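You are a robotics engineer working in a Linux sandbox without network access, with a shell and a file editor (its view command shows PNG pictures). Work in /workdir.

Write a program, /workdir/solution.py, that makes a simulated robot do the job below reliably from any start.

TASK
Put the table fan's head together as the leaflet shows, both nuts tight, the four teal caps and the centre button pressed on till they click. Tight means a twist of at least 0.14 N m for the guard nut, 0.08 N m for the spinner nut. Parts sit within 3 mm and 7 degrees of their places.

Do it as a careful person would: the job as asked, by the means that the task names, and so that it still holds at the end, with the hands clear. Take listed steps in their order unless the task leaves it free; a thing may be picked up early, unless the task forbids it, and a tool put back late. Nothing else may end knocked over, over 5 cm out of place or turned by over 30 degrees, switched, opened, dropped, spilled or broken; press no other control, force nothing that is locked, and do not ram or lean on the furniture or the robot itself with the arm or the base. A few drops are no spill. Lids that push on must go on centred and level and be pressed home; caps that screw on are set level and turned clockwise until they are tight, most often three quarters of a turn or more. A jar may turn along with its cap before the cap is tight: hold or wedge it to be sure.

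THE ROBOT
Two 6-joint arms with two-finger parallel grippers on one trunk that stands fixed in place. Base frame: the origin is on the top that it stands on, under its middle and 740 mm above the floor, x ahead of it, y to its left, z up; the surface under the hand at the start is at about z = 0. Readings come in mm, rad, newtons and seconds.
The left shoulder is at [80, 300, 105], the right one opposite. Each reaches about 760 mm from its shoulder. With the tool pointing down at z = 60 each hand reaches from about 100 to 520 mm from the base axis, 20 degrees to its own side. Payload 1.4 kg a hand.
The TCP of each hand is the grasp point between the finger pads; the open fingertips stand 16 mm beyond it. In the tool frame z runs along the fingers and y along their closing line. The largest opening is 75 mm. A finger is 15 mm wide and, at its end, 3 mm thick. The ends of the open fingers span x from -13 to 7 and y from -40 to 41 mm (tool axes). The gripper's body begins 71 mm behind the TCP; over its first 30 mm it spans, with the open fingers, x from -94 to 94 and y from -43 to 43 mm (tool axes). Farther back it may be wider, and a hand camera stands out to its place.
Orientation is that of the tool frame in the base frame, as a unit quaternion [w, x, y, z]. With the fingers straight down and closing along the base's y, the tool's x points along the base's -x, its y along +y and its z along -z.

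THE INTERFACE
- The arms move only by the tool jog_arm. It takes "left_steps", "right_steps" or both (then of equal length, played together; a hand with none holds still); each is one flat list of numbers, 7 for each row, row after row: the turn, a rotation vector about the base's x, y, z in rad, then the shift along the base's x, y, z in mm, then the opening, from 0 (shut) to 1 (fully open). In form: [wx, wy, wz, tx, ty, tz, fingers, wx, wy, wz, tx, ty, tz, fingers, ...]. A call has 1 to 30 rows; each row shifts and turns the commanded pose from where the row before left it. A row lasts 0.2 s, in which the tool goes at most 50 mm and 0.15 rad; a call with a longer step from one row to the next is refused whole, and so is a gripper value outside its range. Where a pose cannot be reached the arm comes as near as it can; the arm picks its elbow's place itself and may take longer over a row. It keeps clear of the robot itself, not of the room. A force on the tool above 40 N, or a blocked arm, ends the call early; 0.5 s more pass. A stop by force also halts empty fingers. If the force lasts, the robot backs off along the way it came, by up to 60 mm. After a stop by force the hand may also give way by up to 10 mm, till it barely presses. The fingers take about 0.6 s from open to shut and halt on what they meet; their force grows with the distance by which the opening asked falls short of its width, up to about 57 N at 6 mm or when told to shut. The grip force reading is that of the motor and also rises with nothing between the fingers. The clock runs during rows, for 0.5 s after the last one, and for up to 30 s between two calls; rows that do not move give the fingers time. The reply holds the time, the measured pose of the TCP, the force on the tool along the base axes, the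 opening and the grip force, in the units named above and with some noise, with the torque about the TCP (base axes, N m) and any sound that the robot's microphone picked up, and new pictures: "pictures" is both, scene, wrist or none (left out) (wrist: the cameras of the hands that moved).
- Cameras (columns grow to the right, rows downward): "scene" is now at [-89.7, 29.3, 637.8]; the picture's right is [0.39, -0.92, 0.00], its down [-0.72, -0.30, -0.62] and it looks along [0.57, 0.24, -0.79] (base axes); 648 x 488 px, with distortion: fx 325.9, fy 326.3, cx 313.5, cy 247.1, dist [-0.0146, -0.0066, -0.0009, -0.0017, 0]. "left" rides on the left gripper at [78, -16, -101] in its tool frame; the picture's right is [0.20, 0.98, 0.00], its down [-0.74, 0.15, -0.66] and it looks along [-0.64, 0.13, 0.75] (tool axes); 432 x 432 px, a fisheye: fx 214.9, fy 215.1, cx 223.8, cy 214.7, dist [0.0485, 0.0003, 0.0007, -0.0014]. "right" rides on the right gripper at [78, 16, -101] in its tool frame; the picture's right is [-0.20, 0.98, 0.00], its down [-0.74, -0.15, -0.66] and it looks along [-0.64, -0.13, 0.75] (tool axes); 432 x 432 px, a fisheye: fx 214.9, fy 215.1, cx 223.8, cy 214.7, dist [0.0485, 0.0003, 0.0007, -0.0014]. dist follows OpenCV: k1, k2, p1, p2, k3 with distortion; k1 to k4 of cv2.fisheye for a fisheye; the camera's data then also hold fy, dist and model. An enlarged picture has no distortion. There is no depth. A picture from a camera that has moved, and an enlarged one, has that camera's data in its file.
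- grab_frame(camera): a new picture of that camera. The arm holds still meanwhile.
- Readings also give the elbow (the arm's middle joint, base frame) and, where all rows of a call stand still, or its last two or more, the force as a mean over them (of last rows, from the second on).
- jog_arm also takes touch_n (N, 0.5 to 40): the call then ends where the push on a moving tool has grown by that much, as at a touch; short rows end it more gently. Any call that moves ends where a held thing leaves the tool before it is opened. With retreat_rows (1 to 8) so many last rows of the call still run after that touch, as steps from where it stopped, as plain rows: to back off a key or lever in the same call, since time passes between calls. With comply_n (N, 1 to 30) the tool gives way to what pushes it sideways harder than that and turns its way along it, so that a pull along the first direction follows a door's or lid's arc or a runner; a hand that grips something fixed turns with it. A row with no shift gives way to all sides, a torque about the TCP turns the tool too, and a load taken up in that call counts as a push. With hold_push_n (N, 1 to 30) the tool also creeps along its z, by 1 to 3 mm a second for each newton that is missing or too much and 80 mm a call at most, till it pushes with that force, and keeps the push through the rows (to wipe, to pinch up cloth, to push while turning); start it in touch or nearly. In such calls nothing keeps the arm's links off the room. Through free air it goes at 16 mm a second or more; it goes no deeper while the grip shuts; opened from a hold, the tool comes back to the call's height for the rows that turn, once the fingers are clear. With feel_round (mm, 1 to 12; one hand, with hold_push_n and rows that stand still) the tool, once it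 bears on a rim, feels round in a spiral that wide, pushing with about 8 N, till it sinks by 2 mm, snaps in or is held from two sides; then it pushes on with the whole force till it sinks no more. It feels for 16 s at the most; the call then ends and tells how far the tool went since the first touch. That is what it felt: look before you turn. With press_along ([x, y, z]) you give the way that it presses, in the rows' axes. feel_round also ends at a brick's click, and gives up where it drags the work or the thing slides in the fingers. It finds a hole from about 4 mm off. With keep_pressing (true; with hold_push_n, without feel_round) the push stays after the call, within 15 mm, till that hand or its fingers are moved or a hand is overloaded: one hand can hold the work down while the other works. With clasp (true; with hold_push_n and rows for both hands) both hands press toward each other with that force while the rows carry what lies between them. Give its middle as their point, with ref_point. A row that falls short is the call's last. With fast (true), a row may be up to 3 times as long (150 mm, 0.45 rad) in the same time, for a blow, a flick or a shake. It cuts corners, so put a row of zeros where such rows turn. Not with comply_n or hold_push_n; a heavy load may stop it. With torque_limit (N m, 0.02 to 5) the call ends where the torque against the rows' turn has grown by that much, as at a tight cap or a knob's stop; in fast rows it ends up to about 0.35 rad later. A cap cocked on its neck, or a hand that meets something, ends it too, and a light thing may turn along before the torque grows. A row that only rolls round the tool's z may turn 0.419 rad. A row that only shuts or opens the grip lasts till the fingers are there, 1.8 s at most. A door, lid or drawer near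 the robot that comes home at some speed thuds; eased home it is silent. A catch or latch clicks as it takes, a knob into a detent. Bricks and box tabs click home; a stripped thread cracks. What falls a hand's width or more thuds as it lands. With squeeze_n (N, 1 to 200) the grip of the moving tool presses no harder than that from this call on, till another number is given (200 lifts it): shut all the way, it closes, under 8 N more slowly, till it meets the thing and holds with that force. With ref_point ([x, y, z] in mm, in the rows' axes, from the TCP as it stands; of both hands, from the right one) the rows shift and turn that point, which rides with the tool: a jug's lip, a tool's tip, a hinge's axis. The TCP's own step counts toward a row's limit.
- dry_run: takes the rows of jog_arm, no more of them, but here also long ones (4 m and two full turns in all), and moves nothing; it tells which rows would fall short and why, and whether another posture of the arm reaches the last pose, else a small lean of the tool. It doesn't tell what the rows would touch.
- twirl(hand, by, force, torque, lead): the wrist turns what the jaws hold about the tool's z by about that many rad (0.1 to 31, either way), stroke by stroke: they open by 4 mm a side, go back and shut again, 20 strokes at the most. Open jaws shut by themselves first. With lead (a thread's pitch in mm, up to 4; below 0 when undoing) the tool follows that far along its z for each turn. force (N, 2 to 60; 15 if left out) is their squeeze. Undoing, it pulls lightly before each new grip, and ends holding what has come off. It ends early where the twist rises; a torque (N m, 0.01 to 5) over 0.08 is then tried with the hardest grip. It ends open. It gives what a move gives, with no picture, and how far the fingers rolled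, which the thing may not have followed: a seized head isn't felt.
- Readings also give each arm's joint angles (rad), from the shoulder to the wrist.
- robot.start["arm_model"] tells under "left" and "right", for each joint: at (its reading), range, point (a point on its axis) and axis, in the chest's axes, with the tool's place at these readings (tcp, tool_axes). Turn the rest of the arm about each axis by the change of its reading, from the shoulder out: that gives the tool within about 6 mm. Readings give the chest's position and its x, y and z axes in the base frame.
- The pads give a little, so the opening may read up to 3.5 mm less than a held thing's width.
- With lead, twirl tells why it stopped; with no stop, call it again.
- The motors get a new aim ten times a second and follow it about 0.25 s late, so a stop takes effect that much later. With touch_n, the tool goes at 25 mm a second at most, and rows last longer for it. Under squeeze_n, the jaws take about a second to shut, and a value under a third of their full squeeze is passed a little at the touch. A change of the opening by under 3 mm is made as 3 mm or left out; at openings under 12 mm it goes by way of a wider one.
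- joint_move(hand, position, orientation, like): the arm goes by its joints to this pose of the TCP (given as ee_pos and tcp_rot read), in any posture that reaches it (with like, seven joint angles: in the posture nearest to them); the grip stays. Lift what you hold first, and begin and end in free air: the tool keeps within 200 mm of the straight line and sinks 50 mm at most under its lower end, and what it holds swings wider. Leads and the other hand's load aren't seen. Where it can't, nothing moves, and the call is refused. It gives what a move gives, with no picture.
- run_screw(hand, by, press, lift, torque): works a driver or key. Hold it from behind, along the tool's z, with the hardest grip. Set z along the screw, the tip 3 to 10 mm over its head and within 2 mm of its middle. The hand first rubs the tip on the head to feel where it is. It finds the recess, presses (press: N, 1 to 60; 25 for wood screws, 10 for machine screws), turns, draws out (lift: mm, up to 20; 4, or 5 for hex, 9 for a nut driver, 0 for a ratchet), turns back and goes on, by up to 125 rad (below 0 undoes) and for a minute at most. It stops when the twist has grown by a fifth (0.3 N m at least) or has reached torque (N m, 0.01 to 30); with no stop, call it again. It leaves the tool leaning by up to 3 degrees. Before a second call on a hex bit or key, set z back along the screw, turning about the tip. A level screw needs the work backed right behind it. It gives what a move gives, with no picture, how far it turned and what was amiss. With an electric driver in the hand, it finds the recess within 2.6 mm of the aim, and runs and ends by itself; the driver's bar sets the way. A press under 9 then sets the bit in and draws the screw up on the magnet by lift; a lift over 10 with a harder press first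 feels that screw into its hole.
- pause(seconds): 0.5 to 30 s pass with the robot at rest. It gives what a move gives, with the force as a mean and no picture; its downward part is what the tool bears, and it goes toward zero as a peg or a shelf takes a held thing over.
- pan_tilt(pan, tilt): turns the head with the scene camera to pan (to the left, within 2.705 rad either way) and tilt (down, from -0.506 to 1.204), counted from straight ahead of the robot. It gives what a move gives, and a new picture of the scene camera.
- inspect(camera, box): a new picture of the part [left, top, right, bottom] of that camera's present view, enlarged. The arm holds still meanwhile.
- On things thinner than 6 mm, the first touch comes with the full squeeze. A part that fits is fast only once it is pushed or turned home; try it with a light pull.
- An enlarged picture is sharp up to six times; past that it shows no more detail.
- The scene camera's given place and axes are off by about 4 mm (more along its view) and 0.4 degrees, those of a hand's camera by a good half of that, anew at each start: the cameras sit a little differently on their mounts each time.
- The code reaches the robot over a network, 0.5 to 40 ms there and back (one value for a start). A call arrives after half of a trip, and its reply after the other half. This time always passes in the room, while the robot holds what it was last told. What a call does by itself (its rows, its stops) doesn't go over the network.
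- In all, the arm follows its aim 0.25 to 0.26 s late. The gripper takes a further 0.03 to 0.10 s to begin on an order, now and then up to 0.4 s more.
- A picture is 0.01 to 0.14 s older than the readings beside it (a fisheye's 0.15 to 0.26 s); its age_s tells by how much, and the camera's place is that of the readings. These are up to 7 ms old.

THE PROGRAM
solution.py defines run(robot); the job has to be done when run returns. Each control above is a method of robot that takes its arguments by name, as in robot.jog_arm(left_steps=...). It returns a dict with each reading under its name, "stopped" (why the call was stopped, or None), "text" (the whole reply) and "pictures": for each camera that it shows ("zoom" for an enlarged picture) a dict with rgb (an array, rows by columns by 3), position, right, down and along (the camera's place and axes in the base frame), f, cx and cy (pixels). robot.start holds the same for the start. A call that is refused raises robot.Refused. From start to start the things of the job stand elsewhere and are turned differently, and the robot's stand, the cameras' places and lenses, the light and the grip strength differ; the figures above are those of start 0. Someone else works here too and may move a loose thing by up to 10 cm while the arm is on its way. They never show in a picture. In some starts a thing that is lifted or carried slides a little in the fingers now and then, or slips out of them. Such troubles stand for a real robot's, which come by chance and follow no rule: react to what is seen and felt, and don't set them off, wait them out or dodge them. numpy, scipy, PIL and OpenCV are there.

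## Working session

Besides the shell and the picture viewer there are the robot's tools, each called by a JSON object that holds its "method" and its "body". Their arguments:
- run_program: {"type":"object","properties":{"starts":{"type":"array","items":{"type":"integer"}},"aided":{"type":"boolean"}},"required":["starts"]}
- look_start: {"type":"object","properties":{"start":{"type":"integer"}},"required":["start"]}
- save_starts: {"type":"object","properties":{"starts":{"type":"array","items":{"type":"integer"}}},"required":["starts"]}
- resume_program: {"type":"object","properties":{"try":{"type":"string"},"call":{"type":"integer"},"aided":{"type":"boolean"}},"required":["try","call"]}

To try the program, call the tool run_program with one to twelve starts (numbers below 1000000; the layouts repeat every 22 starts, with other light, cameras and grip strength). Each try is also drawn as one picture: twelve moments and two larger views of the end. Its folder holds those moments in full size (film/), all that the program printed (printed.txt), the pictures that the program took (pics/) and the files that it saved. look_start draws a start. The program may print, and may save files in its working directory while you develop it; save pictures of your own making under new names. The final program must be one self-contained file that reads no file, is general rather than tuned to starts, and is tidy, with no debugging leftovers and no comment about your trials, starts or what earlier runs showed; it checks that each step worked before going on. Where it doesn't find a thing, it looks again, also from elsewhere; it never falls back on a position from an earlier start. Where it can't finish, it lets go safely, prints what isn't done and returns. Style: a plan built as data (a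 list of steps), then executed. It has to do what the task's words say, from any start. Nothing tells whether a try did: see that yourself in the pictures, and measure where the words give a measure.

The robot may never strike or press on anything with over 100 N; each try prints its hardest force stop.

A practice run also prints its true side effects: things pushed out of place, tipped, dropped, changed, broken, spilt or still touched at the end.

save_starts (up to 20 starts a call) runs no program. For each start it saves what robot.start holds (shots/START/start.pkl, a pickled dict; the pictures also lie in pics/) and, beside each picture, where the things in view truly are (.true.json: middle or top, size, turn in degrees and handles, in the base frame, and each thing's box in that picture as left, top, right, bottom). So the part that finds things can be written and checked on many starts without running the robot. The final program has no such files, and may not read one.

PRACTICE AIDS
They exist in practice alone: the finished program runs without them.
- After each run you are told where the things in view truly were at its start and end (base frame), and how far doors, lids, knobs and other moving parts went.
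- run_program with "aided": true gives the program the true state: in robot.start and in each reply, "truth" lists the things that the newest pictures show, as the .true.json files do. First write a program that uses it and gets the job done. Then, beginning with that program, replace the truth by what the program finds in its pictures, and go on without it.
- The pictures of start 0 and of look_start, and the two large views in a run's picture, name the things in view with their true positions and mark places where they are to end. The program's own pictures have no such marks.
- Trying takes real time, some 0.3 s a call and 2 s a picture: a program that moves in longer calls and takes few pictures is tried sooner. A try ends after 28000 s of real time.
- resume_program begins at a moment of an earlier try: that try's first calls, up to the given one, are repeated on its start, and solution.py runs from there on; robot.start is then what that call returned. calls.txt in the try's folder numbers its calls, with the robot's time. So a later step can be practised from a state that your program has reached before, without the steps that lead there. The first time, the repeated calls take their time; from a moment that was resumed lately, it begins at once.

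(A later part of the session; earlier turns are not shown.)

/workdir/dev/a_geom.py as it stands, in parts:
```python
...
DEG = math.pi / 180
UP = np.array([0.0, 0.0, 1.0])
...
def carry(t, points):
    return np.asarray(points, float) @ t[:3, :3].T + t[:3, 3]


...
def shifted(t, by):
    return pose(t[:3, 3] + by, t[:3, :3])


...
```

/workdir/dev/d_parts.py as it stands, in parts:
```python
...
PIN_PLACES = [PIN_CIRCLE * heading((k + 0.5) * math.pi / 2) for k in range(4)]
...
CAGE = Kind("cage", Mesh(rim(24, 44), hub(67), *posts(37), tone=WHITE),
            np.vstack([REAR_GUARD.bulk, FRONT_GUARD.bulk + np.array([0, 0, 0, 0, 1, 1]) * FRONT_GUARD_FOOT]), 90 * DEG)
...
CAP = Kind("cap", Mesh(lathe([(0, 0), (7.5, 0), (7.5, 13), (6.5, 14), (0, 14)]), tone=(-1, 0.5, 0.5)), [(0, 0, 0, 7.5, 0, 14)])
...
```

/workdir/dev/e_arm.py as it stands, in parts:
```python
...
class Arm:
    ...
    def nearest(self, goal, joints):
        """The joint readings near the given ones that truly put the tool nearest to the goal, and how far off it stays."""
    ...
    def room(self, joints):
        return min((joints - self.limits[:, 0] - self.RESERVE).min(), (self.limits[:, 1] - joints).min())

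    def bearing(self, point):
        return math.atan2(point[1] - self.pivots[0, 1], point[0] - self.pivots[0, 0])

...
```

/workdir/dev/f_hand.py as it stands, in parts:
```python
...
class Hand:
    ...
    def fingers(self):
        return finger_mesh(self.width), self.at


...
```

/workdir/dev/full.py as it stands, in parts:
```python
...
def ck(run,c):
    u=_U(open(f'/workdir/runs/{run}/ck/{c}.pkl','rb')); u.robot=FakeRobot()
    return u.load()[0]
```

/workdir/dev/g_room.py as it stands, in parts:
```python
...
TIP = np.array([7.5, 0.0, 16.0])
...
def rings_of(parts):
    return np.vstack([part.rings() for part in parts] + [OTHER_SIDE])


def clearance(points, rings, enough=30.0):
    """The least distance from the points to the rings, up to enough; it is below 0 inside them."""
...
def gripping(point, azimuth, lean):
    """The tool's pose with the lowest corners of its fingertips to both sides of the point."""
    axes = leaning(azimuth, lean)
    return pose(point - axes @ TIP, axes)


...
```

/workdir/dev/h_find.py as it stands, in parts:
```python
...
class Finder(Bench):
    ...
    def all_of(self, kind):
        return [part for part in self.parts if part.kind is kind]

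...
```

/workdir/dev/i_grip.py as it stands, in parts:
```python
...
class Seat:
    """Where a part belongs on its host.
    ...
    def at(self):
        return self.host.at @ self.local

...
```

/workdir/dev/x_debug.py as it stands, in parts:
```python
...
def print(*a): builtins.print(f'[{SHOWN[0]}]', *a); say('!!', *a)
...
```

```bash
cd /workdir/runs; for s in 0 2 3 7 8 10 11 12 13 15 16 17; do echo "--- $s"; grep -E 'way|bring|over|on cap|!!' /tmp/c$s.txt | grep -v button | sed -E 's/ t[0-9]+ tip \[[^]]*\]//; s/\[[0-9]+\] +//; s/ F \[.*//; s/bring (\[[^]]*\]).*/bring \1/; s/way cap merit/W/; s/elbow [0-9.]+//; s/press cap (.) on: (.{12}).*/\1 \2/; s/yaw -?[0-9.]+//' | tr '\n' '|' | sed 's/|W/\nW/g' | cut -c1-260; echo; done
```

```text
--- 0
W 13.3 [-35.23 52.00]  z 7.2|bring [16.98 51.66]|over [-0.41 0.08 2.81]  az17.1 lean50.7|on cap 0.86 [2.10 0.45 2.32] tilt 0.2 |!! 1 the arm was |!! 1 the cap does|!! 1 the arm was |on cap 0.64 [1.62 4.25 1.34] tilt 0.7 
W 24.1 [-8.75 33.00]  z 7.2|bring [-23.16 32.68]|over [-0.18 0.01 6.70]  az-22.8 lean32.4|on cap 0.92 [0.47 -0.02 0.04] tilt 0.9 
W 24.0 [-18.42 33.00]  z 7.2|bring [17.06 32.78]|over [-0.35 -0.03 6.61]  az17.4 lean33.1|on cap 0.81 [0.06 0.77 0.22] tilt 0.5 
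W 28.2 [-16.21 33.00]  z 7.2|bring [-43.30 32.70]|over [0.08 -0.31 6.25]  az-42.6 lean32.6|on cap 0.85 [-0.40 0.05 0.17] tilt 0.3 |bring [-24.87 31.41]|over [0.44 -0.33 1.21]  az-24.4 lean31.3|!! The fan's head is put together.|

--- 2
W 11.7 [-20.67 52.00]  z 7.2|bring [9.77 51.61]|over [-0.53 -0.68 3.99]  az9.5 lean50.9|on cap 0.88 [0.17 0.09 1.23] tilt 0.5 |!! 1 the cap does|!! 1 the cap does|!! 1 the cap does|!! 1 the cap does|!! 1 the cap does|!! 1 the cap does|

--- 3
W 10.9 [-4.86 52.00]  z 7.2|bring [10.30 52.01]|over [-0.86 -0.48 2.10]  az10.1 lean51.2|on cap 0.88 [-0.31 -0.80 1.61] tilt 0.3 |!! 1 the arm was |!! 1 the arm was |!! 1 the cap does|!! 1 the arm was |on cap 0.51 [1.28 2.97 1.04] tilt 0.4 
W 23.0 [-5.11 37.00]  z 7.2|bring [-29.92 36.75]|over [-0.62 -0.12 3.30]  az-30.1 lean35.9|on cap 0.87 [0.46 0.01 4.36] tilt 0.6 |on cap 0.75 [-1.08 0.68 0.64] tilt 0.7 
W 24.1 [-6.06 33.00]  z 7.2|bring [-41.80 32.83]|over [-0.47 0.40 8.40]  az-40.9 lean34.3|on cap 0.77 [-0.21 -0.14 0.18] tilt 0.6 
W 27.2 [-13.54 41.00]  z 7.2
W 28.1 [-22.96 33.00]  z 7.2|bring [-42.20 32.74]|over [-0.48 -0.51 3.24]  az-42.1 lean32.2|on cap 0.81 [-0.29 -0.09 0.13] tilt 0.7 |bring [-23.98 32.61]|over [0.42 0.01 1.40]  az-24.0 lean33.1|!! The fan's head is put together.|

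--- 7
W 13.7 [-33.53 52.00]  z 7.2|bring [17.25 51.64]|over [-0.19 -0.04 7.67]  az17.2 lean54.7|on cap 0.85 [2.33 0.61 2.25] tilt 0.1 |on cap 0.74 [0.83 1.08 0.59] tilt 0.1 
W 24.4 [-8.52 33.00]  z 7.2|bring [-22.74 32.94]|over [-0.14 -0.52 6.52]  az-22.8 lean32.9|on cap 0.85 [-0.95 0.35 0.89] tilt 0.6 
W 24.0 [-15.86 33.00]  z 7.2|bring [17.34 32.95]|over [-0.20 0.14 6.22]  az17.2 lean32.9|on cap 0.89 [-0.26 -0.27 1.71] tilt 0.8 |!! 3 the arm was |!! 3 the arm was |!! 3 the arm was |!! 3 the arm was |!! 3 the arm was |!! 3 the arm was |

--- 8
W 10.1 [-24.37 49.00]  z 9.2|bring [9.57 48.44]|over [-0.92 -0.34 1.43]  az9.2 lean47.8|on cap 0.70 [1.15 0.07 3.90] tilt 0.6 |!! 1 the arm was |on cap 0.56 [-0.91 0.00 0.92] tilt 0.4 
W 23.3 [-10.36 33.00]  z 7.2|bring [-23.04 32.88]|over [0.03 -0.39 6.70]  az-22.8 lean33.3|on cap 0.92 [1.09 -0.07 -0.22] tilt 1.2 
W 24.1 [-18.53 33.00]  z 7.2
W 24.1 [-7.59 33.00]  z 7.2|bring [17.39 33.05]|over [-0.80 -0.12 5.12]  az17.1 lean32.5|on cap 0.68 [-1.38 -0.55 1.18] tilt 0.6 
W 28.2 [-18.49 33.00]  z 7.2|bring [-42.99 32.92]|over [0.51 0.47 6.75]  az-43.1 lean32.9|on cap 0.82 [-0.12 -0.11 0.04] tilt 0.3 |bring [-24.71 32.89]|over [0.16 -0.31 1.88]  az-24.5 lean33.0|!! The fan's head is put together.|

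--- 10
W 12.4 [-5.49 52.00]  z 7.2|bring [18.51 54.09]|over [0.42 0.28 6.06]  az18.2 lean53.8|on cap 0.87 [-0.27 -0.34 1.53] tilt 0.3 |!! 1 the arm was |on cap 0.53 [-0.63 0.17 0.71] tilt 0.5 
W 24.1 [-5.37 33.00]  z 7.2|bring [-29.01 32.84]|over [0.22 -0.35 7.35]  az-28.9 lean33.1|on cap 0.90 [0.90 -0.25 -0.28] tilt 1.1 
W 24.1 [-5.69 33.00]  z 7.2|bring [18.75 32.70]|over [-0.05 0.22 7.77]  az18.4 lean32.6|on cap 0.83 [-0.03 0.70 0.25] tilt 0.5 
W 28.1 [-3.57 33.00]  z 7.2|bring [-41.43 32.64]|over [0.43 0.35 7.46]  az-41.4 lean32.5|on cap 0.85 [-0.27 -0.13 0.04] tilt 0.5 |bring [-23.25 32.95]|over [0.54 -0.36 0.90]  az-23.0 lean33.1|!! The fan's head is put together.|

--- 11
W 16.0 [-34.89 52.00]  z 7.2|bring [17.98 51.54]|over [0.64 0.04 1.83]  az17.4 lean53.8|on cap 0.84 [2.29 0.39 0.66] tilt 0.7 |on cap 0.82 [0.13 0.14 0.43] tilt 0.4 
W 24.6 [-9.58 33.00]  z 7.2|bring [-21.82 32.75]|over [-0.45 -0.43 3.66]  az-21.2 lean32.3|on cap 0.82 [-3.07 3.10 0.14] tilt 0.5 
W 24.3 [-12.87 33.00]  z 7.2|bring [10.30 32.15]|over [-0.29 0.12 7.18]  az10.2 lean32.0|on cap 0.87 [-0.10 0.02 -0.09] tilt 0.7 
W 28.2 [-22.85 33.00]  z 7.2|bring [-42.25 32.75]|over [-0.53 -0.01 5.75]  az-42.0 lean32.2|on cap 0.81 [-0.72 0.18 0.51] tilt 0.3 |bring [-23.90 32.44]|over [0.70 -0.47 0.99]  az-23.7 lean32.7|!! The fan's head is put together.|

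--- 12
W 15.2 [-28.08 52.00]  z 7.2|bring [17.79 51.64]|over [0.31 0.38 7.61]  az17.6 lean54.7|on cap 0.89 [-0.51 -0.88 1.70] tilt 0.2 |!! 1 the arm was |on cap 0.78 [-0.03 -0.26 0.49] tilt 0.2 
W 24.4 [-16.01 33.00]  z 7.2|bring [-29.56 32.72]|over [0.33 -0.37 6.05]  az-30.0 lean33.1|on cap 0.88 [0.92 -0.25 -0.23] tilt 0.8 
W 24.3 [-27.13 37.00]  z 7.2|bring [25.39 37.01]|over [-0.57 -0.19 6.00]  az25.5 lean37.3|on cap 0.88 [0.85 0.65 -0.12] tilt 0.7 
W 28.0 [-38.41 33.00]  z 7.2|bring [-41.96 33.58]|over [-0.29 0.04 4.76]  az-41.4 lean33.5|on cap 0.87 [-0.98 0.47 0.83] tilt 0.2 |bring [-23.94 32.72]|over [0.79 -0.32 0.97]  az-23.7 lean32.7|!! The fan's head is put together.|

--- 13
W 14.5 [-21.98 52.00]  z 7.2|bring [17.41 51.31]|over [-0.39 -0.32 3.39]  az17.3 lean50.4|on cap 0.84 [-0.34 -1.06 1.67] tilt 0.1 |on cap 0.75 [-0.08 1.74 -0.16] tilt 0.7 
W 24.6 [-32.01 33.00]  z 7.2|bring [-29.98 32.85]|over [0.29 -0.36 6.50]  az-29.8 lean32.6|on cap 0.91 [0.68 -0.10 -0.10] tilt 1.0 
W 24.1 [-13.73 37.00]  z 7.2|bring [24.84 36.74]|over [-0.04 0.16 7.23]  az24.7 lean37.5|on cap 0.84 [-0.06 0.30 0.63] tilt 0.4 
W 28.3 [-5.83 33.00]  z 7.2|bring [-42.69 32.79]|over [0.63 0.06 7.59]  az-42.6 lean35.8|on cap 0.87 [0.26 -0.28 -0.01] tilt 0.3 |

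--- 15
W 13.4 [-19.88 52.00]  z 7.2|bring [17.71 51.14]|over [0.52 0.41 6.61]  az17.3 lean53.6|!! 1 the arm was |bring [17.77 54.00]|over [0.47 0.44 6.05]  az17.4 lean54.1|on cap 0.88 [0.41 -0.75 1.29] tilt 0.1 |!! 1 the arm was |!! 1 the arm was |!! 1 the cap does|o
W 24.6 [-19.40 33.00]  z 7.2|bring [-29.71 32.91]|over [-0.67 0.19 1.59]  az-29.2 lean32.2|on cap 0.86 [-0.38 0.31 1.87] tilt 0.5 |on cap 0.86 [-1.08 0.76 1.07] tilt 0.3 
W 24.1 [-8.71 33.00]  z 7.2|bring [-34.61 32.65]|over [-0.12 0.26 1.39]  az-34.7 lean32.1|on cap 0.75 [1.21 -0.59 -0.69] tilt 1.4 
W 28.1 [-23.34 33.00]  z 7.2|bring [-42.21 32.85]|over [0.51 -0.21 7.78]  az-42.3 lean32.8|on cap 0.71 [-0.09 -0.29 -0.25] tilt 0.3 |bring [-24.07 33.64]|over [0.34 0.07 1.38]  az-24.4 lean33.5|!! The fan's head is put together.|

--- 16
W 10.7 [-18.83 49.00]  z 9.2|bring [3.50 47.61]|over [-0.56 0.23 1.46]  az3.1 lean47.2|on cap 0.81 [-0.09 0.06 1.51] tilt 0.3 |!! 1 the arm was |!! 1 the cap does|on cap 0.75 [-0.35 0.08 0.90] tilt 0.3 
W 23.0 [-8.41 37.00]  z 7.2|bring [-29.12 36.34]|over [0.50 -0.51 2.80]  az-28.5 lean35.5|on cap 0.93 [0.58 0.21 -0.56] tilt 0.7 |on cap 0.89 [-0.05 1.26 0.21] tilt 0.7 
W 24.1 [-4.05 33.00]  z 7.2|bring [18.87 32.81]|over [0.27 0.18 7.38]  az18.8 lean33.1|on cap 0.87 [1.49 0.62 -1.52] tilt 0.8 
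W 28.0 [-9.66 33.00]  z 7.2|bring [-41.31 32.71]|over [1.47 -1.15 3.60]  az-41.2 lean32.3|on cap 0.88 [-1.57 0.87 1.66] tilt 0.6 |bring [-23.24 32.42]|over [0.33 0.10 1.18]  az-23.0 lean32.8|!! The fan's head is put together.|

--- 17
W 13.0 [-31.31 52.00]  z 7.2|bring [17.01 51.72]|over [-0.07 -0.38 1.49]  az16.8 lean49.1|on cap 0.87 [1.11 0.15 1.07] tilt 0.3 |!! 1 the arm was |on cap 0.75 [-0.82 -0.13 0.69] tilt 0.3 
W 24.4 [-21.89 33.00]  z 7.2|bring [-22.96 32.87]|over [0.27 -0.17 6.08]  az-22.6 lean33.1|on cap 0.95 [0.04 0.31 0.43] tilt 0.9 
W 24.1 [-15.01 33.00]  z 7.2|bring [17.06 32.69]|over [-0.25 0.81 2.33]  az16.8 lean32.4|on cap 0.86 [-0.70 0.56 1.80] tilt 0.4 |!! 3 the arm was |!! 3 the arm was |!! 3 the arm was |!! 3 the arm was |!! 3 the arm was |!! 3 the arm was |
```

```bash
cd /workdir/dev && cat full.py e_arm.py && cat h_bench.py
```

```text
exec(open('/workdir/dev/tools.py').read())
_load('g_room','g_spot','h_bench','h_find','i_grip','j_fit','n_plan')
_src=open('/workdir/dev/x_debug.py').read()
exec(_src[_src.index('class _U'):_src.index('def begin')])
K6 = np.array([1, 1, 1, 1 / DEG, 1 / DEG, 1 / DEG])
say=print
def show(*a,**k): pass
class FakeRobot:
    class Refused(Exception): pass
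    def dry_run(s,**k): return dict(text='')
def ck(run,c):
    u=_U(open(f'/workdir/runs/{run}/ck/{c}.pkl','rb')); u.robot=FakeRobot()
    return u.load()[0]


# ---------------------------------------------------------------- the arm

class Arm:
    """The left arm's kinematics as read and as they truly are.

    fix holds what the readings miss: the joints' offsets, their sag under gravity, and the seats of the base and the hand.
    """

    SPREAD = np.r_[[0.05] * 6, [1e-6, 0.003, 0.003, 0.02, 0.02, 1e-6], 40, 40, 25, 0.02, 0.02, 0.15, [3] * 3, [0.008] * 3]
    LINK_MASSES = (0, 1.47, 0.98, 0.47, 0.4, 0.8)
    STIFFNESS = np.array([75, 75, 68, 9.6, 9.6, 9.6])
    ELBOW_STRETCHED, RESERVE = 0.3, np.array([0, 0, 0.25, 0, 0, 0])

    def __init__(self, start):
        model = start["arm_model"]["left"]
        chest = pose(start["chest position"], rotation_of(start["chest axes"]))
        self.moving = [k for k, (low, high) in enumerate(model["range"]) if high > low]
        self.home, self.limits = np.array(model["at"])[self.moving], np.array(model["range"])[self.moving]
        self.limits[2, 0] = self.ELBOW_STRETCHED
        self.pivots = carry(chest, np.array(model["point"])[self.moving])
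        self.axes = np.array(model["axis"])[self.moving] @ chest[:3, :3].T
        self.axes /= np.linalg.norm(self.axes, axis=1, keepdims=True)
        self.tool = chest @ pose(model["tcp"], rotation_of(model["tool_axes"]))
        self.twists = np.zeros((6, 4, 4))
        for twist, axis, pivot in zip(self.twists, self.axes, self.pivots):
            twist[:3, :3], twist[:3, 3] = skew(axis), np.cross(pivot, axis)
        self.twists_twice = self.twists @ self.twists
        p = self.pivots
        self.mass_centres = np.array([p[0], (p[1] + p[2]) / 2, (p[2] + p[3]) / 2, (p[3] + p[4]) / 2,
                                      p[5] + 20 * self.axes[5], p[5] - 45 * self.axes[5]])
        self.fix, self.base_seat, self.hand_seat, self.sightings = np.zeros(24), np.eye(4), np.eye(4), []

    def links(self, joints):
        """How each link has moved from its home, and the joints' axes and pivots."""
        angle = (joints - self.home)[:, None, None]
        links = np.eye(4) + np.sin(angle) * self.twists + (1 - np.cos(angle)) * self.twists_twice
        for k in range(1, 6):
            links[k] = links[k - 1] @ links[k]
        turns = links[:, :3, :3]
        return links, (turns @ self.axes[..., None])[..., 0], (turns @ self.pivots[..., None])[..., 0] + links[:, :3, 3]

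    def read_pose(self, joints):
        return self.links(joints)[0][5] @ self.tool

    def loads(self, joints):
        """The torque of gravity about each joint, in N m."""
        links, axes, pivots = self.links(joints)
        centres = (links[:, :3, :3] @ self.mass_centres[..., None])[..., 0] + links[:, :3, 3]
        weights = 9.81e-3 * np.array(self.LINK_MASSES)
        levers = np.cumsum((weights[:, None] * centres)[::-1], 0)[::-1] - np.cumsum(weights[::-1])[::-1, None] * pivots
        return axes[:, 1] * levers[:, 0] - axes[:, 0] * levers[:, 1]

    def bend(self, joints):
        return self.fix[:6] + self.fix[6:12] * self.loads(joints)

    def true_pose(self, joints, read=None):
        """Where the tool truly is; read is its pose reading, which is finer than the joints' own."""
        bent = self.read_pose(joints + self.bend(joints))
        if read is not None:
            bent = bent @ inverse(self.read_pose(joints)) @ read
        return self.base_seat @ bent @ self.hand_seat

    def nearest(self, goal, joints):
        """The joint readings near the given ones that truly put the tool nearest to the goal, and how far off it stays."""
        aim = inverse(self.base_seat) @ goal @ inverse(self.hand_seat)
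        low, high = self.limits.T
        bend, lever = self.bend(joints), np.array([1, 1, 1, 200, 200, 200])
        for attempt in range(30):
            links, axes, pivots = self.links(joints + bend)
            here = links[5] @ self.tool
            miss = gap(aim, here) * lever
            if miss @ miss < 4e-4:
                break
            slope = np.c_[np.cross(axes, here[:3, 3] - pivots), axes] * lever
            pull = slope @ miss
            slope[(joints <= low) & (pull < 0) | (joints >= high) & (pull > 0)] = 0
            step = np.linalg.solve(slope @ slope.T + (1 + 0.02 * miss @ miss) * np.eye(6), slope @ miss)
            joints, before = np.clip(joints + step * min(1, 0.5 / max(np.abs(step).max(), 1e-9)), low, high), joints
            if attempt > 3 and np.abs(joints - before).max() < 1e-4 * math.sqrt(miss @ miss):
                break
        return joints + bend - self.bend(joints), math.sqrt(miss @ miss)

    def solve(self, goal, joints, margin=0.0):
        """The joint readings near the given ones that truly put the tool at the goal, with the margin to spare, or None."""
        joints, off = self.nearest(goal, joints)
        return joints if off < 0.1 and self.room(joints) >= margin else None

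    def strain(self, joints, point, force):
        """How far the joints' aims must lie beyond them for the tool to push with the force (N) at its point."""
        links, axes, pivots = self.links(joints)
        return np.cross(axes, (carry(links[5] @ self.tool, point) - pivots) / 1000) @ force / self.STIFFNESS

    def room(self, joints):
        return min((joints - self.limits[:, 0] - self.RESERVE).min(), (self.limits[:, 1] - joints).min())

    def bearing(self, point):
        return math.atan2(point[1] - self.pivots[0, 1], point[0] - self.pivots[0, 0])

    def learn(self, joints, read, fit, known, axes=range(6)):
        """Refines fix by the sighting of a thing whose pose is known in the given ones of its six axes."""
        axes = list(axes)
        spread = np.linalg.inv(fit.information + np.diag([1e-3] * 3 + [10.0] * 3)) + np.diag([0.5] * 3 + [0.002] * 3) ** 2
        weight = np.linalg.inv(np.linalg.cholesky(spread[np.ix_(axes, axes)])) @ np.eye(6)[axes]
        self.sightings.append((joints, read, inverse(self.true_pose(joints, read)) @ fit.at, known, weight))
        for _ in range(3):
            normal, pull = np.diag(self.SPREAD ** -2.0), -self.fix / self.SPREAD ** 2
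            for joints, read, seen, known, weight in self.sightings:
                tool = self.true_pose(joints, read)
                thing = tool @ seen
                _, axes, pivots = self.links(joints + self.bend(joints))
                axes, pivots = axes @ self.base_seat[:3, :3].T, carry(self.base_seat, pivots)
                by_joint = np.c_[np.cross(axes, thing[:3, 3] - pivots), axes].T
                by_base = seat_slope(np.eye(3), thing[:3, 3] - self.base_seat[:3, 3])
                by_hand = seat_slope(tool[:3, :3], thing[:3, 3] - tool[:3, 3])
                slope = weight @ np.c_[by_joint, by_joint * self.loads(joints), by_base, by_hand]
                miss = weight @ gap(known, thing)
                trust = 1 / (1 + miss @ miss / 25) if len(self.sightings) > 6 else 1.0
                normal, pull = normal + trust * slope.T @ slope, pull + trust * slope.T @ miss
            self.fix = self.fix + np.linalg.solve(normal, pull)
            self.base_seat, self.hand_seat = nudged(np.eye(4), self.fix[12:18]), nudged(np.eye(4), self.fix[18:])

    def anchor(self):
        """Moves the true frame so that the arm's base stands in it as it is read; gives that move."""
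        move = inverse(upright(self.base_seat[:3, 3] * [1, 1, 0], yaw_of(self.base_seat)))
        self.base_seat = move @ self.base_seat
        return move


def seat_slope(axes, lever):
    """How a pose at the end of the lever follows small shifts and turns along the axes."""
    return np.block([[axes, -skew(lever) @ axes], [np.zeros((3, 3)), axes]])


# ---------------------------------------------------------------- looking and moving among the parts

FREE = 12.0
RESTING = (6, 6, 1.5, 0.01, 0.01, 0.3)
TIPPED = (8, 8, 5, 0.2, 0.2, 0.3)


class Bench:
    """The hand among the parts."""

    def __init__(self, robot):
        self.robot, self.hand, self.bulk = robot, Hand(robot), HandBulk()
        self.arm, self.parts, self.housing = self.hand.arm, [], None
        self.held, self.in_hand, self.came_from = None, None, None

    def others(self, *left_out):
        return [part for part in self.parts if part is not self.held and part not in left_out]

    def moving_points(self):
        points = self.bulk.points(max(self.hand.opening, self.hand.width))
        if self.held:
            points = np.vstack([points, carry(self.in_hand, skin(self.held.kind.mesh, 9.0))])
        return points

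    def room_along(self, path, points, rings):
        """The least clearance of the tool's points, from the rings and the board, on a path of joint readings."""
        least = 30.0
        for start, end in zip(path, path[1:]):
            count = 1 + int(np.abs(end - start) @ [50, 50, 35, 20, 15, 10])
            for k in range(count + 1):
                there = carry(self.arm.true_pose(start + (end - start) * k / count), points)
                least = min(least, clearance(there, rings), there[:, 2].min() - BOARD)
        return least

    def allowed(self, path):
        """Whether the robot agrees to the path of joint readings."""
        shares = np.arange(0, 1, 1 / np.clip(28 // len(path), 1, 4))
        stops = [start + (end - start) * share for start, end in zip(path, path[1:]) for share in shares] + [path[-1]] * 2
        poses = [self.arm.read_pose(joints) for joints in stops]
        try:
            text = self.robot.dry_run(left_steps=self.hand.flat([gap(b, a) for a, b in zip(poses, poses[1:])]))["text"]
        except self.robot.Refused:
            return False
        return "fall short" not in text

    def raised(self, tool, joints, height):
        """Joint readings with the fingertips at least that high, leaning more or drawn back where need be."""
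        tip, (azimuth, lean) = carry(tool, TIP), stance_of(tool)
        if tip[2] >= height:
            return joints
        for more, back in ((0, 0), (5, 0), (10, 0), (15, 10), (10, 30), (20, 30), (10, 60), (25, 60), (15, 100)):
            point = np.r_[tip[:2], height] - back * heading(self.arm.bearing(tip))
            found = self.arm.solve(gripping(point, azimuth, lean + more * DEG), joints, 0.02)
            if found is not None:
                return found
        return None

    def rise(self, by):
        """Lifts the empty fingers straight up."""
        hand = self.hand
        path = [self.raised(hand.at, hand.joints, hand.tip[2] + by * share) for share in (0.5, 1.0)]
        hand.drive([joints for joints in path if joints is not None], 10.0, after=0)

    def arches(self, ends, points, rings, wanted):
        """Paths up, across and down between the ends, each with how far it falls short of the wanted clearance."""
        for height in (0, 60, 90, 120, 150, 175, 200, 230):
            up, down = (self.raised(self.arm.true_pose(joints), joints, height) for joints in ends)
            if up is not None and down is not None:
                legs = zip(([ends[0], up], [up, down], [down, ends[1]]), (wanted[0], FREE, wanted[1]))
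                yield max((least - self.room_along(leg, points, rings)) / max(1.5, least - 3) for leg, least in legs), [ends[0], up, down, ends[1]]

    def detours(self, ends, points, rings, wanted):
        """Paths between the ends, found by random steps from both; once in the open, they stay there."""
        trees, dice = [[([joints], least)] for joints, least in zip(ends, wanted)], np.random.default_rng(0)
        for count in range(1200):
            tree, other = trees[count % 2], trees[1 - count % 2]
            path, least = max((tree[k] for k in dice.integers(len(tree), size=2)), key=lambda branch: branch[1])
            tool, step = self.arm.true_pose(path[-1]), dice.normal([0, 0, 1, 0, 0]) * dice.choice([0.4, 1.0]) * [30, 30, 25, 0.3, 0.1]
            azimuth, lean = stance_of(tool) + step[3:]
            joints = self.arm.solve(gripping(carry(tool, TIP) + step[:3], azimuth, np.clip(lean, 0, 65 * DEG)), path[-1], 0.02)
            if joints is not None and self.room_along([path[-1], joints], points, rings) >= least:
                path, least = path + [joints], np.clip(self.room_along([joints, joints], points, rings) - 1, least, FREE)
                tree.append((path, least))
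                rest, also = other[dice.integers(len(other))]
                if min(least, also) == FREE and self.room_along([joints, rest[-1]], points, rings) >= FREE:
                    yield self.shortened((path + rest[::-1])[::1 - 2 * (count % 2)], points, rings)

    def shortened(self, path, points, rings):
        """The path without those corners that can be cut freely."""
        short = path[:1]
        for corner, beyond in zip(path[1:], path[2:]):
            if self.room_along([short[-1], beyond], points, rings) < FREE:
                short.append(corner)
        return short + path[-1:]

    def travel(self, goal):
        """Takes the hand to the goal over, or else round, whatever stands between."""
        ends = [self.hand.here(), self.arm.solve(goal, self.arm.home, -0.2)]
        if ends[1] is None:
            raise Trouble("a pose is out of reach")
        points, rings = self.moving_points(), rings_of(self.others())
        rooms = [self.room_along([joints, joints], points, rings) for joints in ends]
        wanted = [min(FREE, room - 0.2 * abs(room) - 0.3) for room in (rooms[0], max(rooms[1], -2.0))]

        def paths():
            arches = []
            for lack, path in self.arches(ends, points, rings, wanted):
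                arches.append((-lack, path))
                if lack <= 0:
                    yield path
            say('detour', [round(float(way[0]), 2) for way in arches])
            yield from itertools.islice(self.detours(ends, points, rings, wanted), 5)
            say('tight travel')
            yield from (path for merit, path in best_first(arches) if -1 < merit < 0)

        path = next(filter(self.allowed, paths()), None)
        if path is None:
            raise Trouble("no free way for the hand")
        self.hand.trim(0.5)
        self.hand.drive(path[1:], 12.0 if len(path) > 4 else 22.0 if self.held else 35.0, after=0)
        self.hand.rest()
        self.hand.trim(0.4)

    def screens(self, part):
        """The fingers and the parts that may hide some of this one from the camera."""
        eye, found = (self.hand.at @ self.hand.mount)[:3, 3], [self.hand.fingers()]
        middle, size = part.ball
        for other in self.parts:
            centre, radius = other.ball
            share = np.clip((centre - eye) @ (middle - eye) / np.sum((middle - eye) ** 2), 0, 1)
            if other is not part and np.linalg.norm(eye + share * (middle - eye) - centre) < radius + share * size:
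                found.append(other.screen)
        return found

    def sight(self, part, reach, sigma, guesses=None, level=False, view=None):
        """Fits the part, from the guessed poses, to an enlarged picture of where it is expected."""
        mesh = part.kind.mesh
        view = view or self.hand.zoom(carry(part.at, mesh.points), reach + 2)
        if view is None:
            return Fit(part.at, np.zeros((6, 6)), 0.0, 0), None
        screens = self.screens(part)
        fit = locate(view, mesh, guesses or [part.at], reach, sigma, screens, level)
        show(view, [(mesh, fit.at)], part.kind.name, fit, screens)
        return fit, view

    def sight_lying(self, part, reach):
        """Finds a loose part within reach of where it is thought to lie; tells whether it did."""
        kind, look = part.kind, LOOKS[part.kind]
        standing = not part.tipped and part.place[2] < BOARD + 20
        if not standing:
            fit, _ = self.sight(part, reach, TIPPED)
        else:
            eye, middle = (self.hand.at @ self.hand.mount)[:3, 3], part.ball[0]
            moves = [(middle - eye) * (BOARD + foot - part.place[2]) / (middle - eye)[2] for foot in look.feet]
            guesses = [at for move in moves for at in turned(shifted(part.at, move), kind, 12)]
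            fit, view = self.sight(part, reach, RESTING, guesses, level=True)
            if kind.period and view:
                fit, _ = self.sight(part, 1, RESTING, turned(fit.at, kind, 3), level=True, view=view)
        say(' lying', kind.name, f'{fit.quality:.2f}', fit.count, fit.at[:3, 3], gap(fit.at, part.at) * K6)
        if fit.quality < look.trusted or fit.count < 25:
            return False
        part.at = upright(fit.at[:3, 3], yaw_of(fit.at)) if standing else fit.at
        return True


def best_first(ways):
    """Those pairs of a merit and a way that have a merit, sorted by it."""
    return sorted((way for way in ways if way[0] is not None), key=lambda way: -way[0])


def turned(at, kind, step):
    """The pose at all turns that look different, so close that the part's rim goes about step mm from one to the next."""
    count = math.ceil(kind.period * kind.radius / step) if kind.period else 1
    return [at @ upright((0, 0, 0), wrap(k / count, 1) * (kind.period or 0)) for k in range(count)]


def deepened(at, eye, shares):
    """The pose at several distances along the line of sight."""
    return [shifted(at, (at[:3, 3] - eye) * share) for share in shares]
```

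```bash
cd /workdir/dev && cat > t7.py <<'EOF'
exec(open('full.py').read())
import sys
b=ck('046_start2',639)
print(b.arm.limits.T)
rear=b.all_of(CAGE)[0]
pin=int(sys.argv[1]); gz=float(sys.argv[2])
seat=Seat(rear, PIN_PLACES[pin] + 37 * UP, [(11, 0.6)])
print(seat.at[:3,3], b.arm.bearing(seat.at[:3,3])/DEG)
rings=rings_of([p for p in b.parts if p.kind is not CAP]); 
bulk=b.bulk
def parts_clear(tool,w):
    f=bulk.fingers+np.sign(bulk.fingers[:,1:2])*[0,w/2,0]
    return clearance(carry(tool,f),rings), clearance(carry(tool,bulk.body),rings)
for lean in (22,26,30,33,37,41,45,49,52):
    row=[]
    for az in range(-100,60,10):
        tool=gripping(seat.at[:3,3]+gz*UP,az*DEG,lean*DEG)
        j,off=b.arm.nearest(tool,b.arm.home)
        j2,off2=b.arm.nearest(shifted(tool,19*UP),b.arm.home)
        if off>0.1 or off2>.1: row.append('      -     '); continue
        view = clearance(np.linspace(carry(tool, TIP), (tool @ b.hand.mount)[:3, 3], 30)[4:], rings, 4.0)
        f,bd=parts_clear(tool,14)
        row.append(f'{min(b.arm.room(j),b.arm.room(j2))*100:3.0f}{f:3.0f}{bd:3.0f}{view:3.0f}')
    print(lean,'|'.join(row))
print('  ','|'.join(f'{a:12d}' for a in range(-100,60,10)))
EOF
python t7.py 3 7.2; python t7.py 2 7.2
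```

```text
[[-2.58 -1.54  0.3  -1.54  0.03 -2.06]
 [ 3.02  2.06  3.05  1.54  3.11  2.06]]
[584.87  24.18 110.  ] -27.73087236972961
22       -     |      -     |      -     |      -     |      -     |      -     |      -     |      -     |      -     |      -     |      -     |      -     |      -     |      -     |      -     |      -     
26       -     |      -     |      -     |      -     |      -     |      -     |      -     |      -     |      -     |      -     |      -     |      -     |      -     |      -     |      -     |      -     
30       -     |      -     |      -     |      -     |      -     |      -     |      -     |      -     |      -     |      -     |      -     |      -     |      -     |      -     |      -     |      -     
33       -     |      -     |      -     |      -     |      -     |      -     |      -     |      -     |      -     |      -     |      -     |      -     |      -     |      -     |      -     |      -     
37       -     |      -     |      -     |      -     |      -     |      -     |      -     |      -     |      -     |      -     |      -     |      -     |      -     |      -     |      -     |      -     
41       -     |      -     |      -     |      -     |      -     |      -     |      -     |-11  1  6 -7|-16  0 10 -6|      -     |      -     |      -     |      -     |      -     |      -     |      -     
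45       -     |      -     |      -     |      -     |      -     |  9  2 -3-12| 22  1 -3-12| 27  0 -1-10| 25 -1  2 -8| 17 -1 11 -5| -6 -1 18 -1|      -     |      -     |      -     |      -     |      -     
49       -     |      -     |      -     |      -     | 16 -1-10-16| 35  1-11-16| 44  0-10-15| 48 -1 -7-13| 47 -2 -3-11| 40 -2  5 -7| 26 -2 10 -3| -5 -2 18  2|      -     |      -     |      -     |      -     
52       -     |      -     |      -     |  1 -2-14-17| 33 -1-15-18| 49  1-15-18| 58 -0-15-18| 61 -1-12-16| 60 -2 -7-13| 54 -3  3 -8| 41 -3  6 -4| 19 -2 15  2|      -     |      -     |      -     |      -     
           -100|         -90|         -80|         -70|         -60|         -50|         -40|         -30|         -20|         -10|           0|          10|          20|          30|          40|          50
[[-2.58 -1.54  0.3  -1.54  0.03 -2.06]
 [ 3.02  2.06  3.05  1.54  3.11  2.06]]
[456.23  27.73 110.  ] -34.50839991578672
22       -     |      -     |      -     |      -     |  7  1 10  4| 12  1  9  4| 14  1 11  4| 14 -1 16  4| 12 -1 25  4|  7 -2 30  4|      -     |      -     |      -     |      -     |      -     |      -     
26       -     |      -     |  6  1 23  4| 17  1 18  4| 24  1 16  4| 29  1 16  4| 32  1 16  4| 32 -1 20  4| 29 -1 26  4| 24 -1 30  4| 17 -2 30  4|  6 -2 30  4|      -     |      -     |      -     |      -     
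30       -     |  3  1 30  3| 19  1 30  4| 30  1 26  4| 39  1 23  4| 44  1 23  4| 46  1 22  4| 46  0 24  4| 44 -0 29  4| 39 -1 30  4| 30 -1 30  4| 19 -1 30  4|  4 -1 17  4|      -     |      -     |      -     
33       -     | 11  1 30  2| 28  0 30  4| 40  0 30  4| 48  1 28  4| 54  1 27  4| 57  1 27  4| 57  0 27  4| 54 -0 30  4| 48 -1 30  4| 40 -1 30  4| 28 -1 30  4| 12 -0 17  4|      -     |      -     |      -     
37       -     | 21  1 29  1| 38  0 30  4| 51  0 30  4| 61  1 30  4| 67  1 30  4| 70  1 30  4| 70  0 30  4| 67  0 30  4| 61 -1 30  4| 52 -1 30  4| 39 -0 30  4| 21  0 17  4|      -     |      -     |      -     
41   5 -0 17 -3| 30 -0 25 -0| 48 -0 27  4| 63 -0 30  4| 73  1 30  4| 79  1 30  4| 83  1 30  4| 83  0 30  4| 80  0 30  4| 73 -0 30  4| 63 -0 30  4| 49  0 28  4| 30  1 12  4|  6  2-10  4|      -     |      -     
45  11 -1 11 -5| 38 -1 18 -1| 58 -1 24  3| 74 -0 27  4| 85  0 29  4| 92  0 30  4| 95  1 30  4| 95  1 30  4| 92  1 30  4| 85  0 30  4| 74  0 30  4| 59  1 26  4| 39  2  8  4| 12  3-10  4|      -     |      -     
49  17 -2  5 -7| 46 -2 10 -3| 69 -2 20  2| 85 -1 23  4| 97  0 26  4|104  0 30  4|108  1 30  4|108  1 30  4|104  1 30  4| 97  1 30  4| 86  1 30  4| 69  1 26  4| 47  2  4  4| 18  4-15  4|      -     |      -     
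52  21 -3  3 -8| 53 -3  6 -4| 76 -2 18  2| 89 -1 21  4|104  0 23  4|113  0 28  4|117  1 30  4|117  1 30  4|114  1 30  4|106  1 30  4| 95  1 30  4| 77  2 26  4| 53  3  4  4| 22  4-18  4|      -     |      -     
           -100|         -90|         -80|         -70|         -60|         -50|         -40|         -30|         -20|         -10|           0|          10|          20|          30|          40|          50
```

```bash
cd /workdir/runs; awk '/== press cap 1/{p=1} /== press cap 2/{p=0} p' 046_start15/log.txt | grep -v "stops so far: [0-9]*'\]" | cut -c1-170 | head -32; echo; awk '/== press cap 1/{p=1} /== press cap 2/{p=0} p' 046_start12/log.txt | grep -v "stops so far: [0-9]*'\]" | cut -c1-170 | head -32
```

```text
[168] == press cap 1 on call 531 t812 wall1702 cpu56
[168] way cap merit 13.4 [-19.88 52.00] elbow 2.53 z 7.2
[169]  lying cap 0.96 154 [426.61 269.65 11.20] [1.44 0.83 -0.34 0.13 -0.15 -1.68]
[170]  lying cap 0.90 194 [426.82 269.52 11.46] [0.21 -0.13 0.27 0.25 -0.14 -0.81]
[170]  down t837 tip [427.36 269.55 18.10] az-19.9 lean52.1 w27.7 g0.0 F [0.60 -0.40 -0.60] M [-0.01 0.00 0.01]
[170]  shut t839 tip [426.17 269.17 17.41] az-19.8 lean51.5 w14.0 g23.0 F [0.21 0.27 -0.11] M [-0.02 -0.04 0.05]
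[171]  held 0.92 [-0.58 0.20 0.14 0.14 -0.41 -0.01] 14.0
[171] bring [17.71 51.14] [0.64 0.82 0.81 0.86 2.27 0.73]
[172]  held 0.83 [0.13 0.13 -0.38 -0.93 2.72 0.19] 14.0
[173]  host 0.64 [1.16 1.34 -0.16 -0.17 0.32 0.64]
[173]  miss [-3.06 -2.99 8.89 -0.60 2.21 -0.00]
[174]  held 0.78 [0.18 -0.03 -0.03 -0.03 0.02 0.24] 14.0
[175]  host 0.60 [0.80 -0.03 0.14 -0.07 0.18 -0.11]
[175]  miss [0.74 2.31 4.17 0.06 0.13 -0.00]
[176]  held 0.88 [0.12 0.05 0.00 -0.13 -0.09 0.22] 14.0
[177]  host 0.60 [0.95 0.52 0.08 -0.09 0.19 0.22]
[177]  miss [-0.85 -0.75 3.83 0.13 -0.09 -0.00]
[178]  held 0.83 [-0.00 0.01 -0.00 0.10 0.03 0.22] 14.0
[179]  host 0.66 [1.52 1.60 -0.12 -0.16 0.28 -0.01]
[179]  miss [0.48 -1.28 8.56 -0.23 -0.44 0.00]
[180]  held 0.82 [0.15 0.04 -0.00 -0.09 -0.00 0.26] 14.0
[181]  host 0.65 [1.44 1.40 -0.01 0.05 0.15 0.24]
[181]  miss [0.06 -0.35 1.17 -0.38 0.33 0.00]
[182]  held 0.85 [-0.08 0.03 -0.00 0.11 0.02 -0.34] 14.0
[183]  host 0.59 [1.04 0.70 0.12 -0.11 0.17 -0.22]
[183]  over [0.52 0.41 6.61] yaw 34.8 t886 tip [574.81 35.85 122.88] az17.3 lean53.6 w14.0 g23.4 F [0.50 -0.80 0.20] M [-0.05 0.01 -0.01]
[183]  push 7.0 t895 tip [573.89 35.45 114.52] az16.9 lean53.7 w14.0 g22.9 F [0.53 -0.72 7.04] M [0.01 -0.04 0.02]
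[183]  push 9.0 t897 tip [573.99 34.65 113.21] az16.9 lean53.7 w14.0 g23.2 F [0.90 -1.08 9.76] M [0.06 -0.02 0.03]
[183]  push 11.0 t899 tip [572.76 34.96 111.71] az16.9 lean53.5 w14.0 g22.6 F [0.31 -0.60 11.06] M [0.08 -0.04 0.00]
[183]  push 13.0 t900 tip [573.09 35.49 110.62] az16.7 lean53.6 w14.0 g22.7 F [0.30 -0.58 13.62] M [0.14 -0.02 0.08]
[183]  push 15.0 t902 tip [572.75 35.10 109.71] az16.7 lean53.5 w14.0 g22.6 F [0.38 -0.49 16.18] M [0.13 0.19 0.01]
[183]    >> ['stops so far: 1', 'stopped in row 6 (left hand): the arm was blocked (hand on something outside); the commanded pose is now the m']

[205] == press cap 1 on call 660 t974 wall2037 cpu74
[205] way cap merit 15.2 [-28.08 52.00] elbow 2.71 z 7.2
[206]  lying cap 0.95 155 [337.82 151.80 11.14] [1.06 -0.43 -0.82 -0.18 -0.26 -0.01]
[207]  lying cap 0.91 191 [338.18 151.42 11.13] [0.37 -0.37 -0.01 -0.10 -0.23 -2.36]
[207]  down t1006 tip [338.41 150.84 19.46] az-28.4 lean52.1 w25.1 g0.1 F [0.10 -0.40 -0.30] M [0.00 0.00 -0.02]
[207]  shut t1007 tip [338.02 151.35 18.67] az-28.2 lean52.0 w13.8 g21.9 F [-0.15 0.22 -0.22] M [0.05 0.03 -0.03]
[208]  held 0.91 [-0.20 0.07 0.98 -0.08 -0.42 0.13] 13.8
[208] bring [17.79 51.64] [0.63 0.79 0.87 0.82 2.25 0.72]
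[209]  held 0.82 [0.38 0.10 -0.40 -0.98 2.40 0.54] 13.8
[210]  host 0.63 [0.24 -0.04 -0.15 -0.12 0.15 0.47]
[210]  miss [-0.34 -0.23 4.31 -0.66 2.77 -0.00]
[211]  held 0.86 [-0.01 0.02 -0.01 0.01 0.05 0.60] 13.8
[212]  host 0.64 [0.29 0.29 -0.08 -0.02 0.29 0.33]
[212]  miss [-0.49 -0.46 3.22 -0.11 0.03 0.00]
[213]  held 0.81 [-0.01 0.05 0.00 0.20 0.13 0.39] 13.8
[214]  host 0.59 [0.02 0.89 -0.06 -0.02 0.17 -0.13]
[214]  over [0.31 0.38 7.61] yaw 43.2 t1027 tip [567.45 40.35 124.33] az17.6 lean54.7 w13.8 g22.1 F [1.50 -0.90 0.40] M [-0.01 0.00 0.01]
[214]  open t1034 tip [569.32 38.01 123.74] az17.6 lean54.6 w20.8 g0.1 F [-0.23 0.16 0.16] M [0.00 0.00 0.03]
[216]  host 0.51 [0.19 0.85 -0.05 -0.08 0.17 0.44]
[216]  on cap 0.89 [-0.51 -0.88 1.70] tilt 0.2 yaw 43.3
[217]  push 7.0 t1053 tip [569.85 40.51 121.35] az-27.1 lean41.3 w0.0 g34.3 F [-0.12 0.03 7.19] M [0.02 -0.07 0.02]
[217]  push 9.0 t1055 tip [569.69 40.19 119.53] az-27.1 lean41.6 w0.0 g33.8 F [0.45 -0.44 8.95] M [-0.06 -0.06 -0.01]
[217]  push 11.0 t1057 tip [570.63 41.01 117.63] az-26.9 lean41.6 w0.0 g33.3 F [-0.04 0.14 10.77] M [-0.05 -0.07 0.01]
[217]    >> ['heard: snap', 'stops so far: 1', 'stopped in row 7 (left hand): the arm was blocked (hand on something outside); the commanded pose is now the m']
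[217] !! press cap 1 on: the arm was stopped: stopped in row 7 (left hand): the arm was blocked (hand on something outside)
[217] == press cap 1 on call 714 t1060 wall2155 cpu92
[220]  host 0.55 [-0.23 0.16 -0.22 -0.03 0.17 -0.08]
[220]  on cap 0.78 [-0.03 -0.26 0.49] tilt 0.2 yaw 43.9
```

```bash
cd /workdir/dev; cat dv.py | head -40; python dv.py 046_start2 4 0.5 206 208 209 210 211 212 213 214
```

```text
# usage: dv.py run cols scale numbers...   (a-b ranges allowed; run:number for others)
exec(open('/workdir/dev/tools.py').read())
KN={k.name:k for k in list(globals().values()) if isinstance(k,Kind)}
def rv(run,n):
    d=pickle.load(open(f'/workdir/runs/{run}/dbg/{n:03d}.pkl','rb'))
    v=View(dict(rgb=cv2.imdecode(d['jpg'],1),f=d['focal'][0],fy=d['focal'][1],cx=d['middle'][0],cy=d['middle'][1],model='fisheye' if d['fisheye'] else '',dist=d['fisheye']),d['camera'])
    un=lambda L:[(KN[m].mesh if isinstance(m,str) else finger_mesh(m),a) for m,a in L]
    v.name=f'{run[4:]} {n} '+d['name']; v.items=un(d['items']); v.screens=un(d['screens']); return v
if __name__=='__main__':
    run,cols,k=sys.argv[1],int(sys.argv[2]),float(sys.argv[3]); ims=[]
    for a in sys.argv[4:]:
        if ':' in a: run,a=a.split(':')
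        a=[int(x) for x in a.split('-')]
        for n in range(a[0],a[-1]+1):
            v=rv(run,n); ims.append(draw(v,v.items,k*432/max(v.size),v.screens))
    sheet(ims,cols)
```

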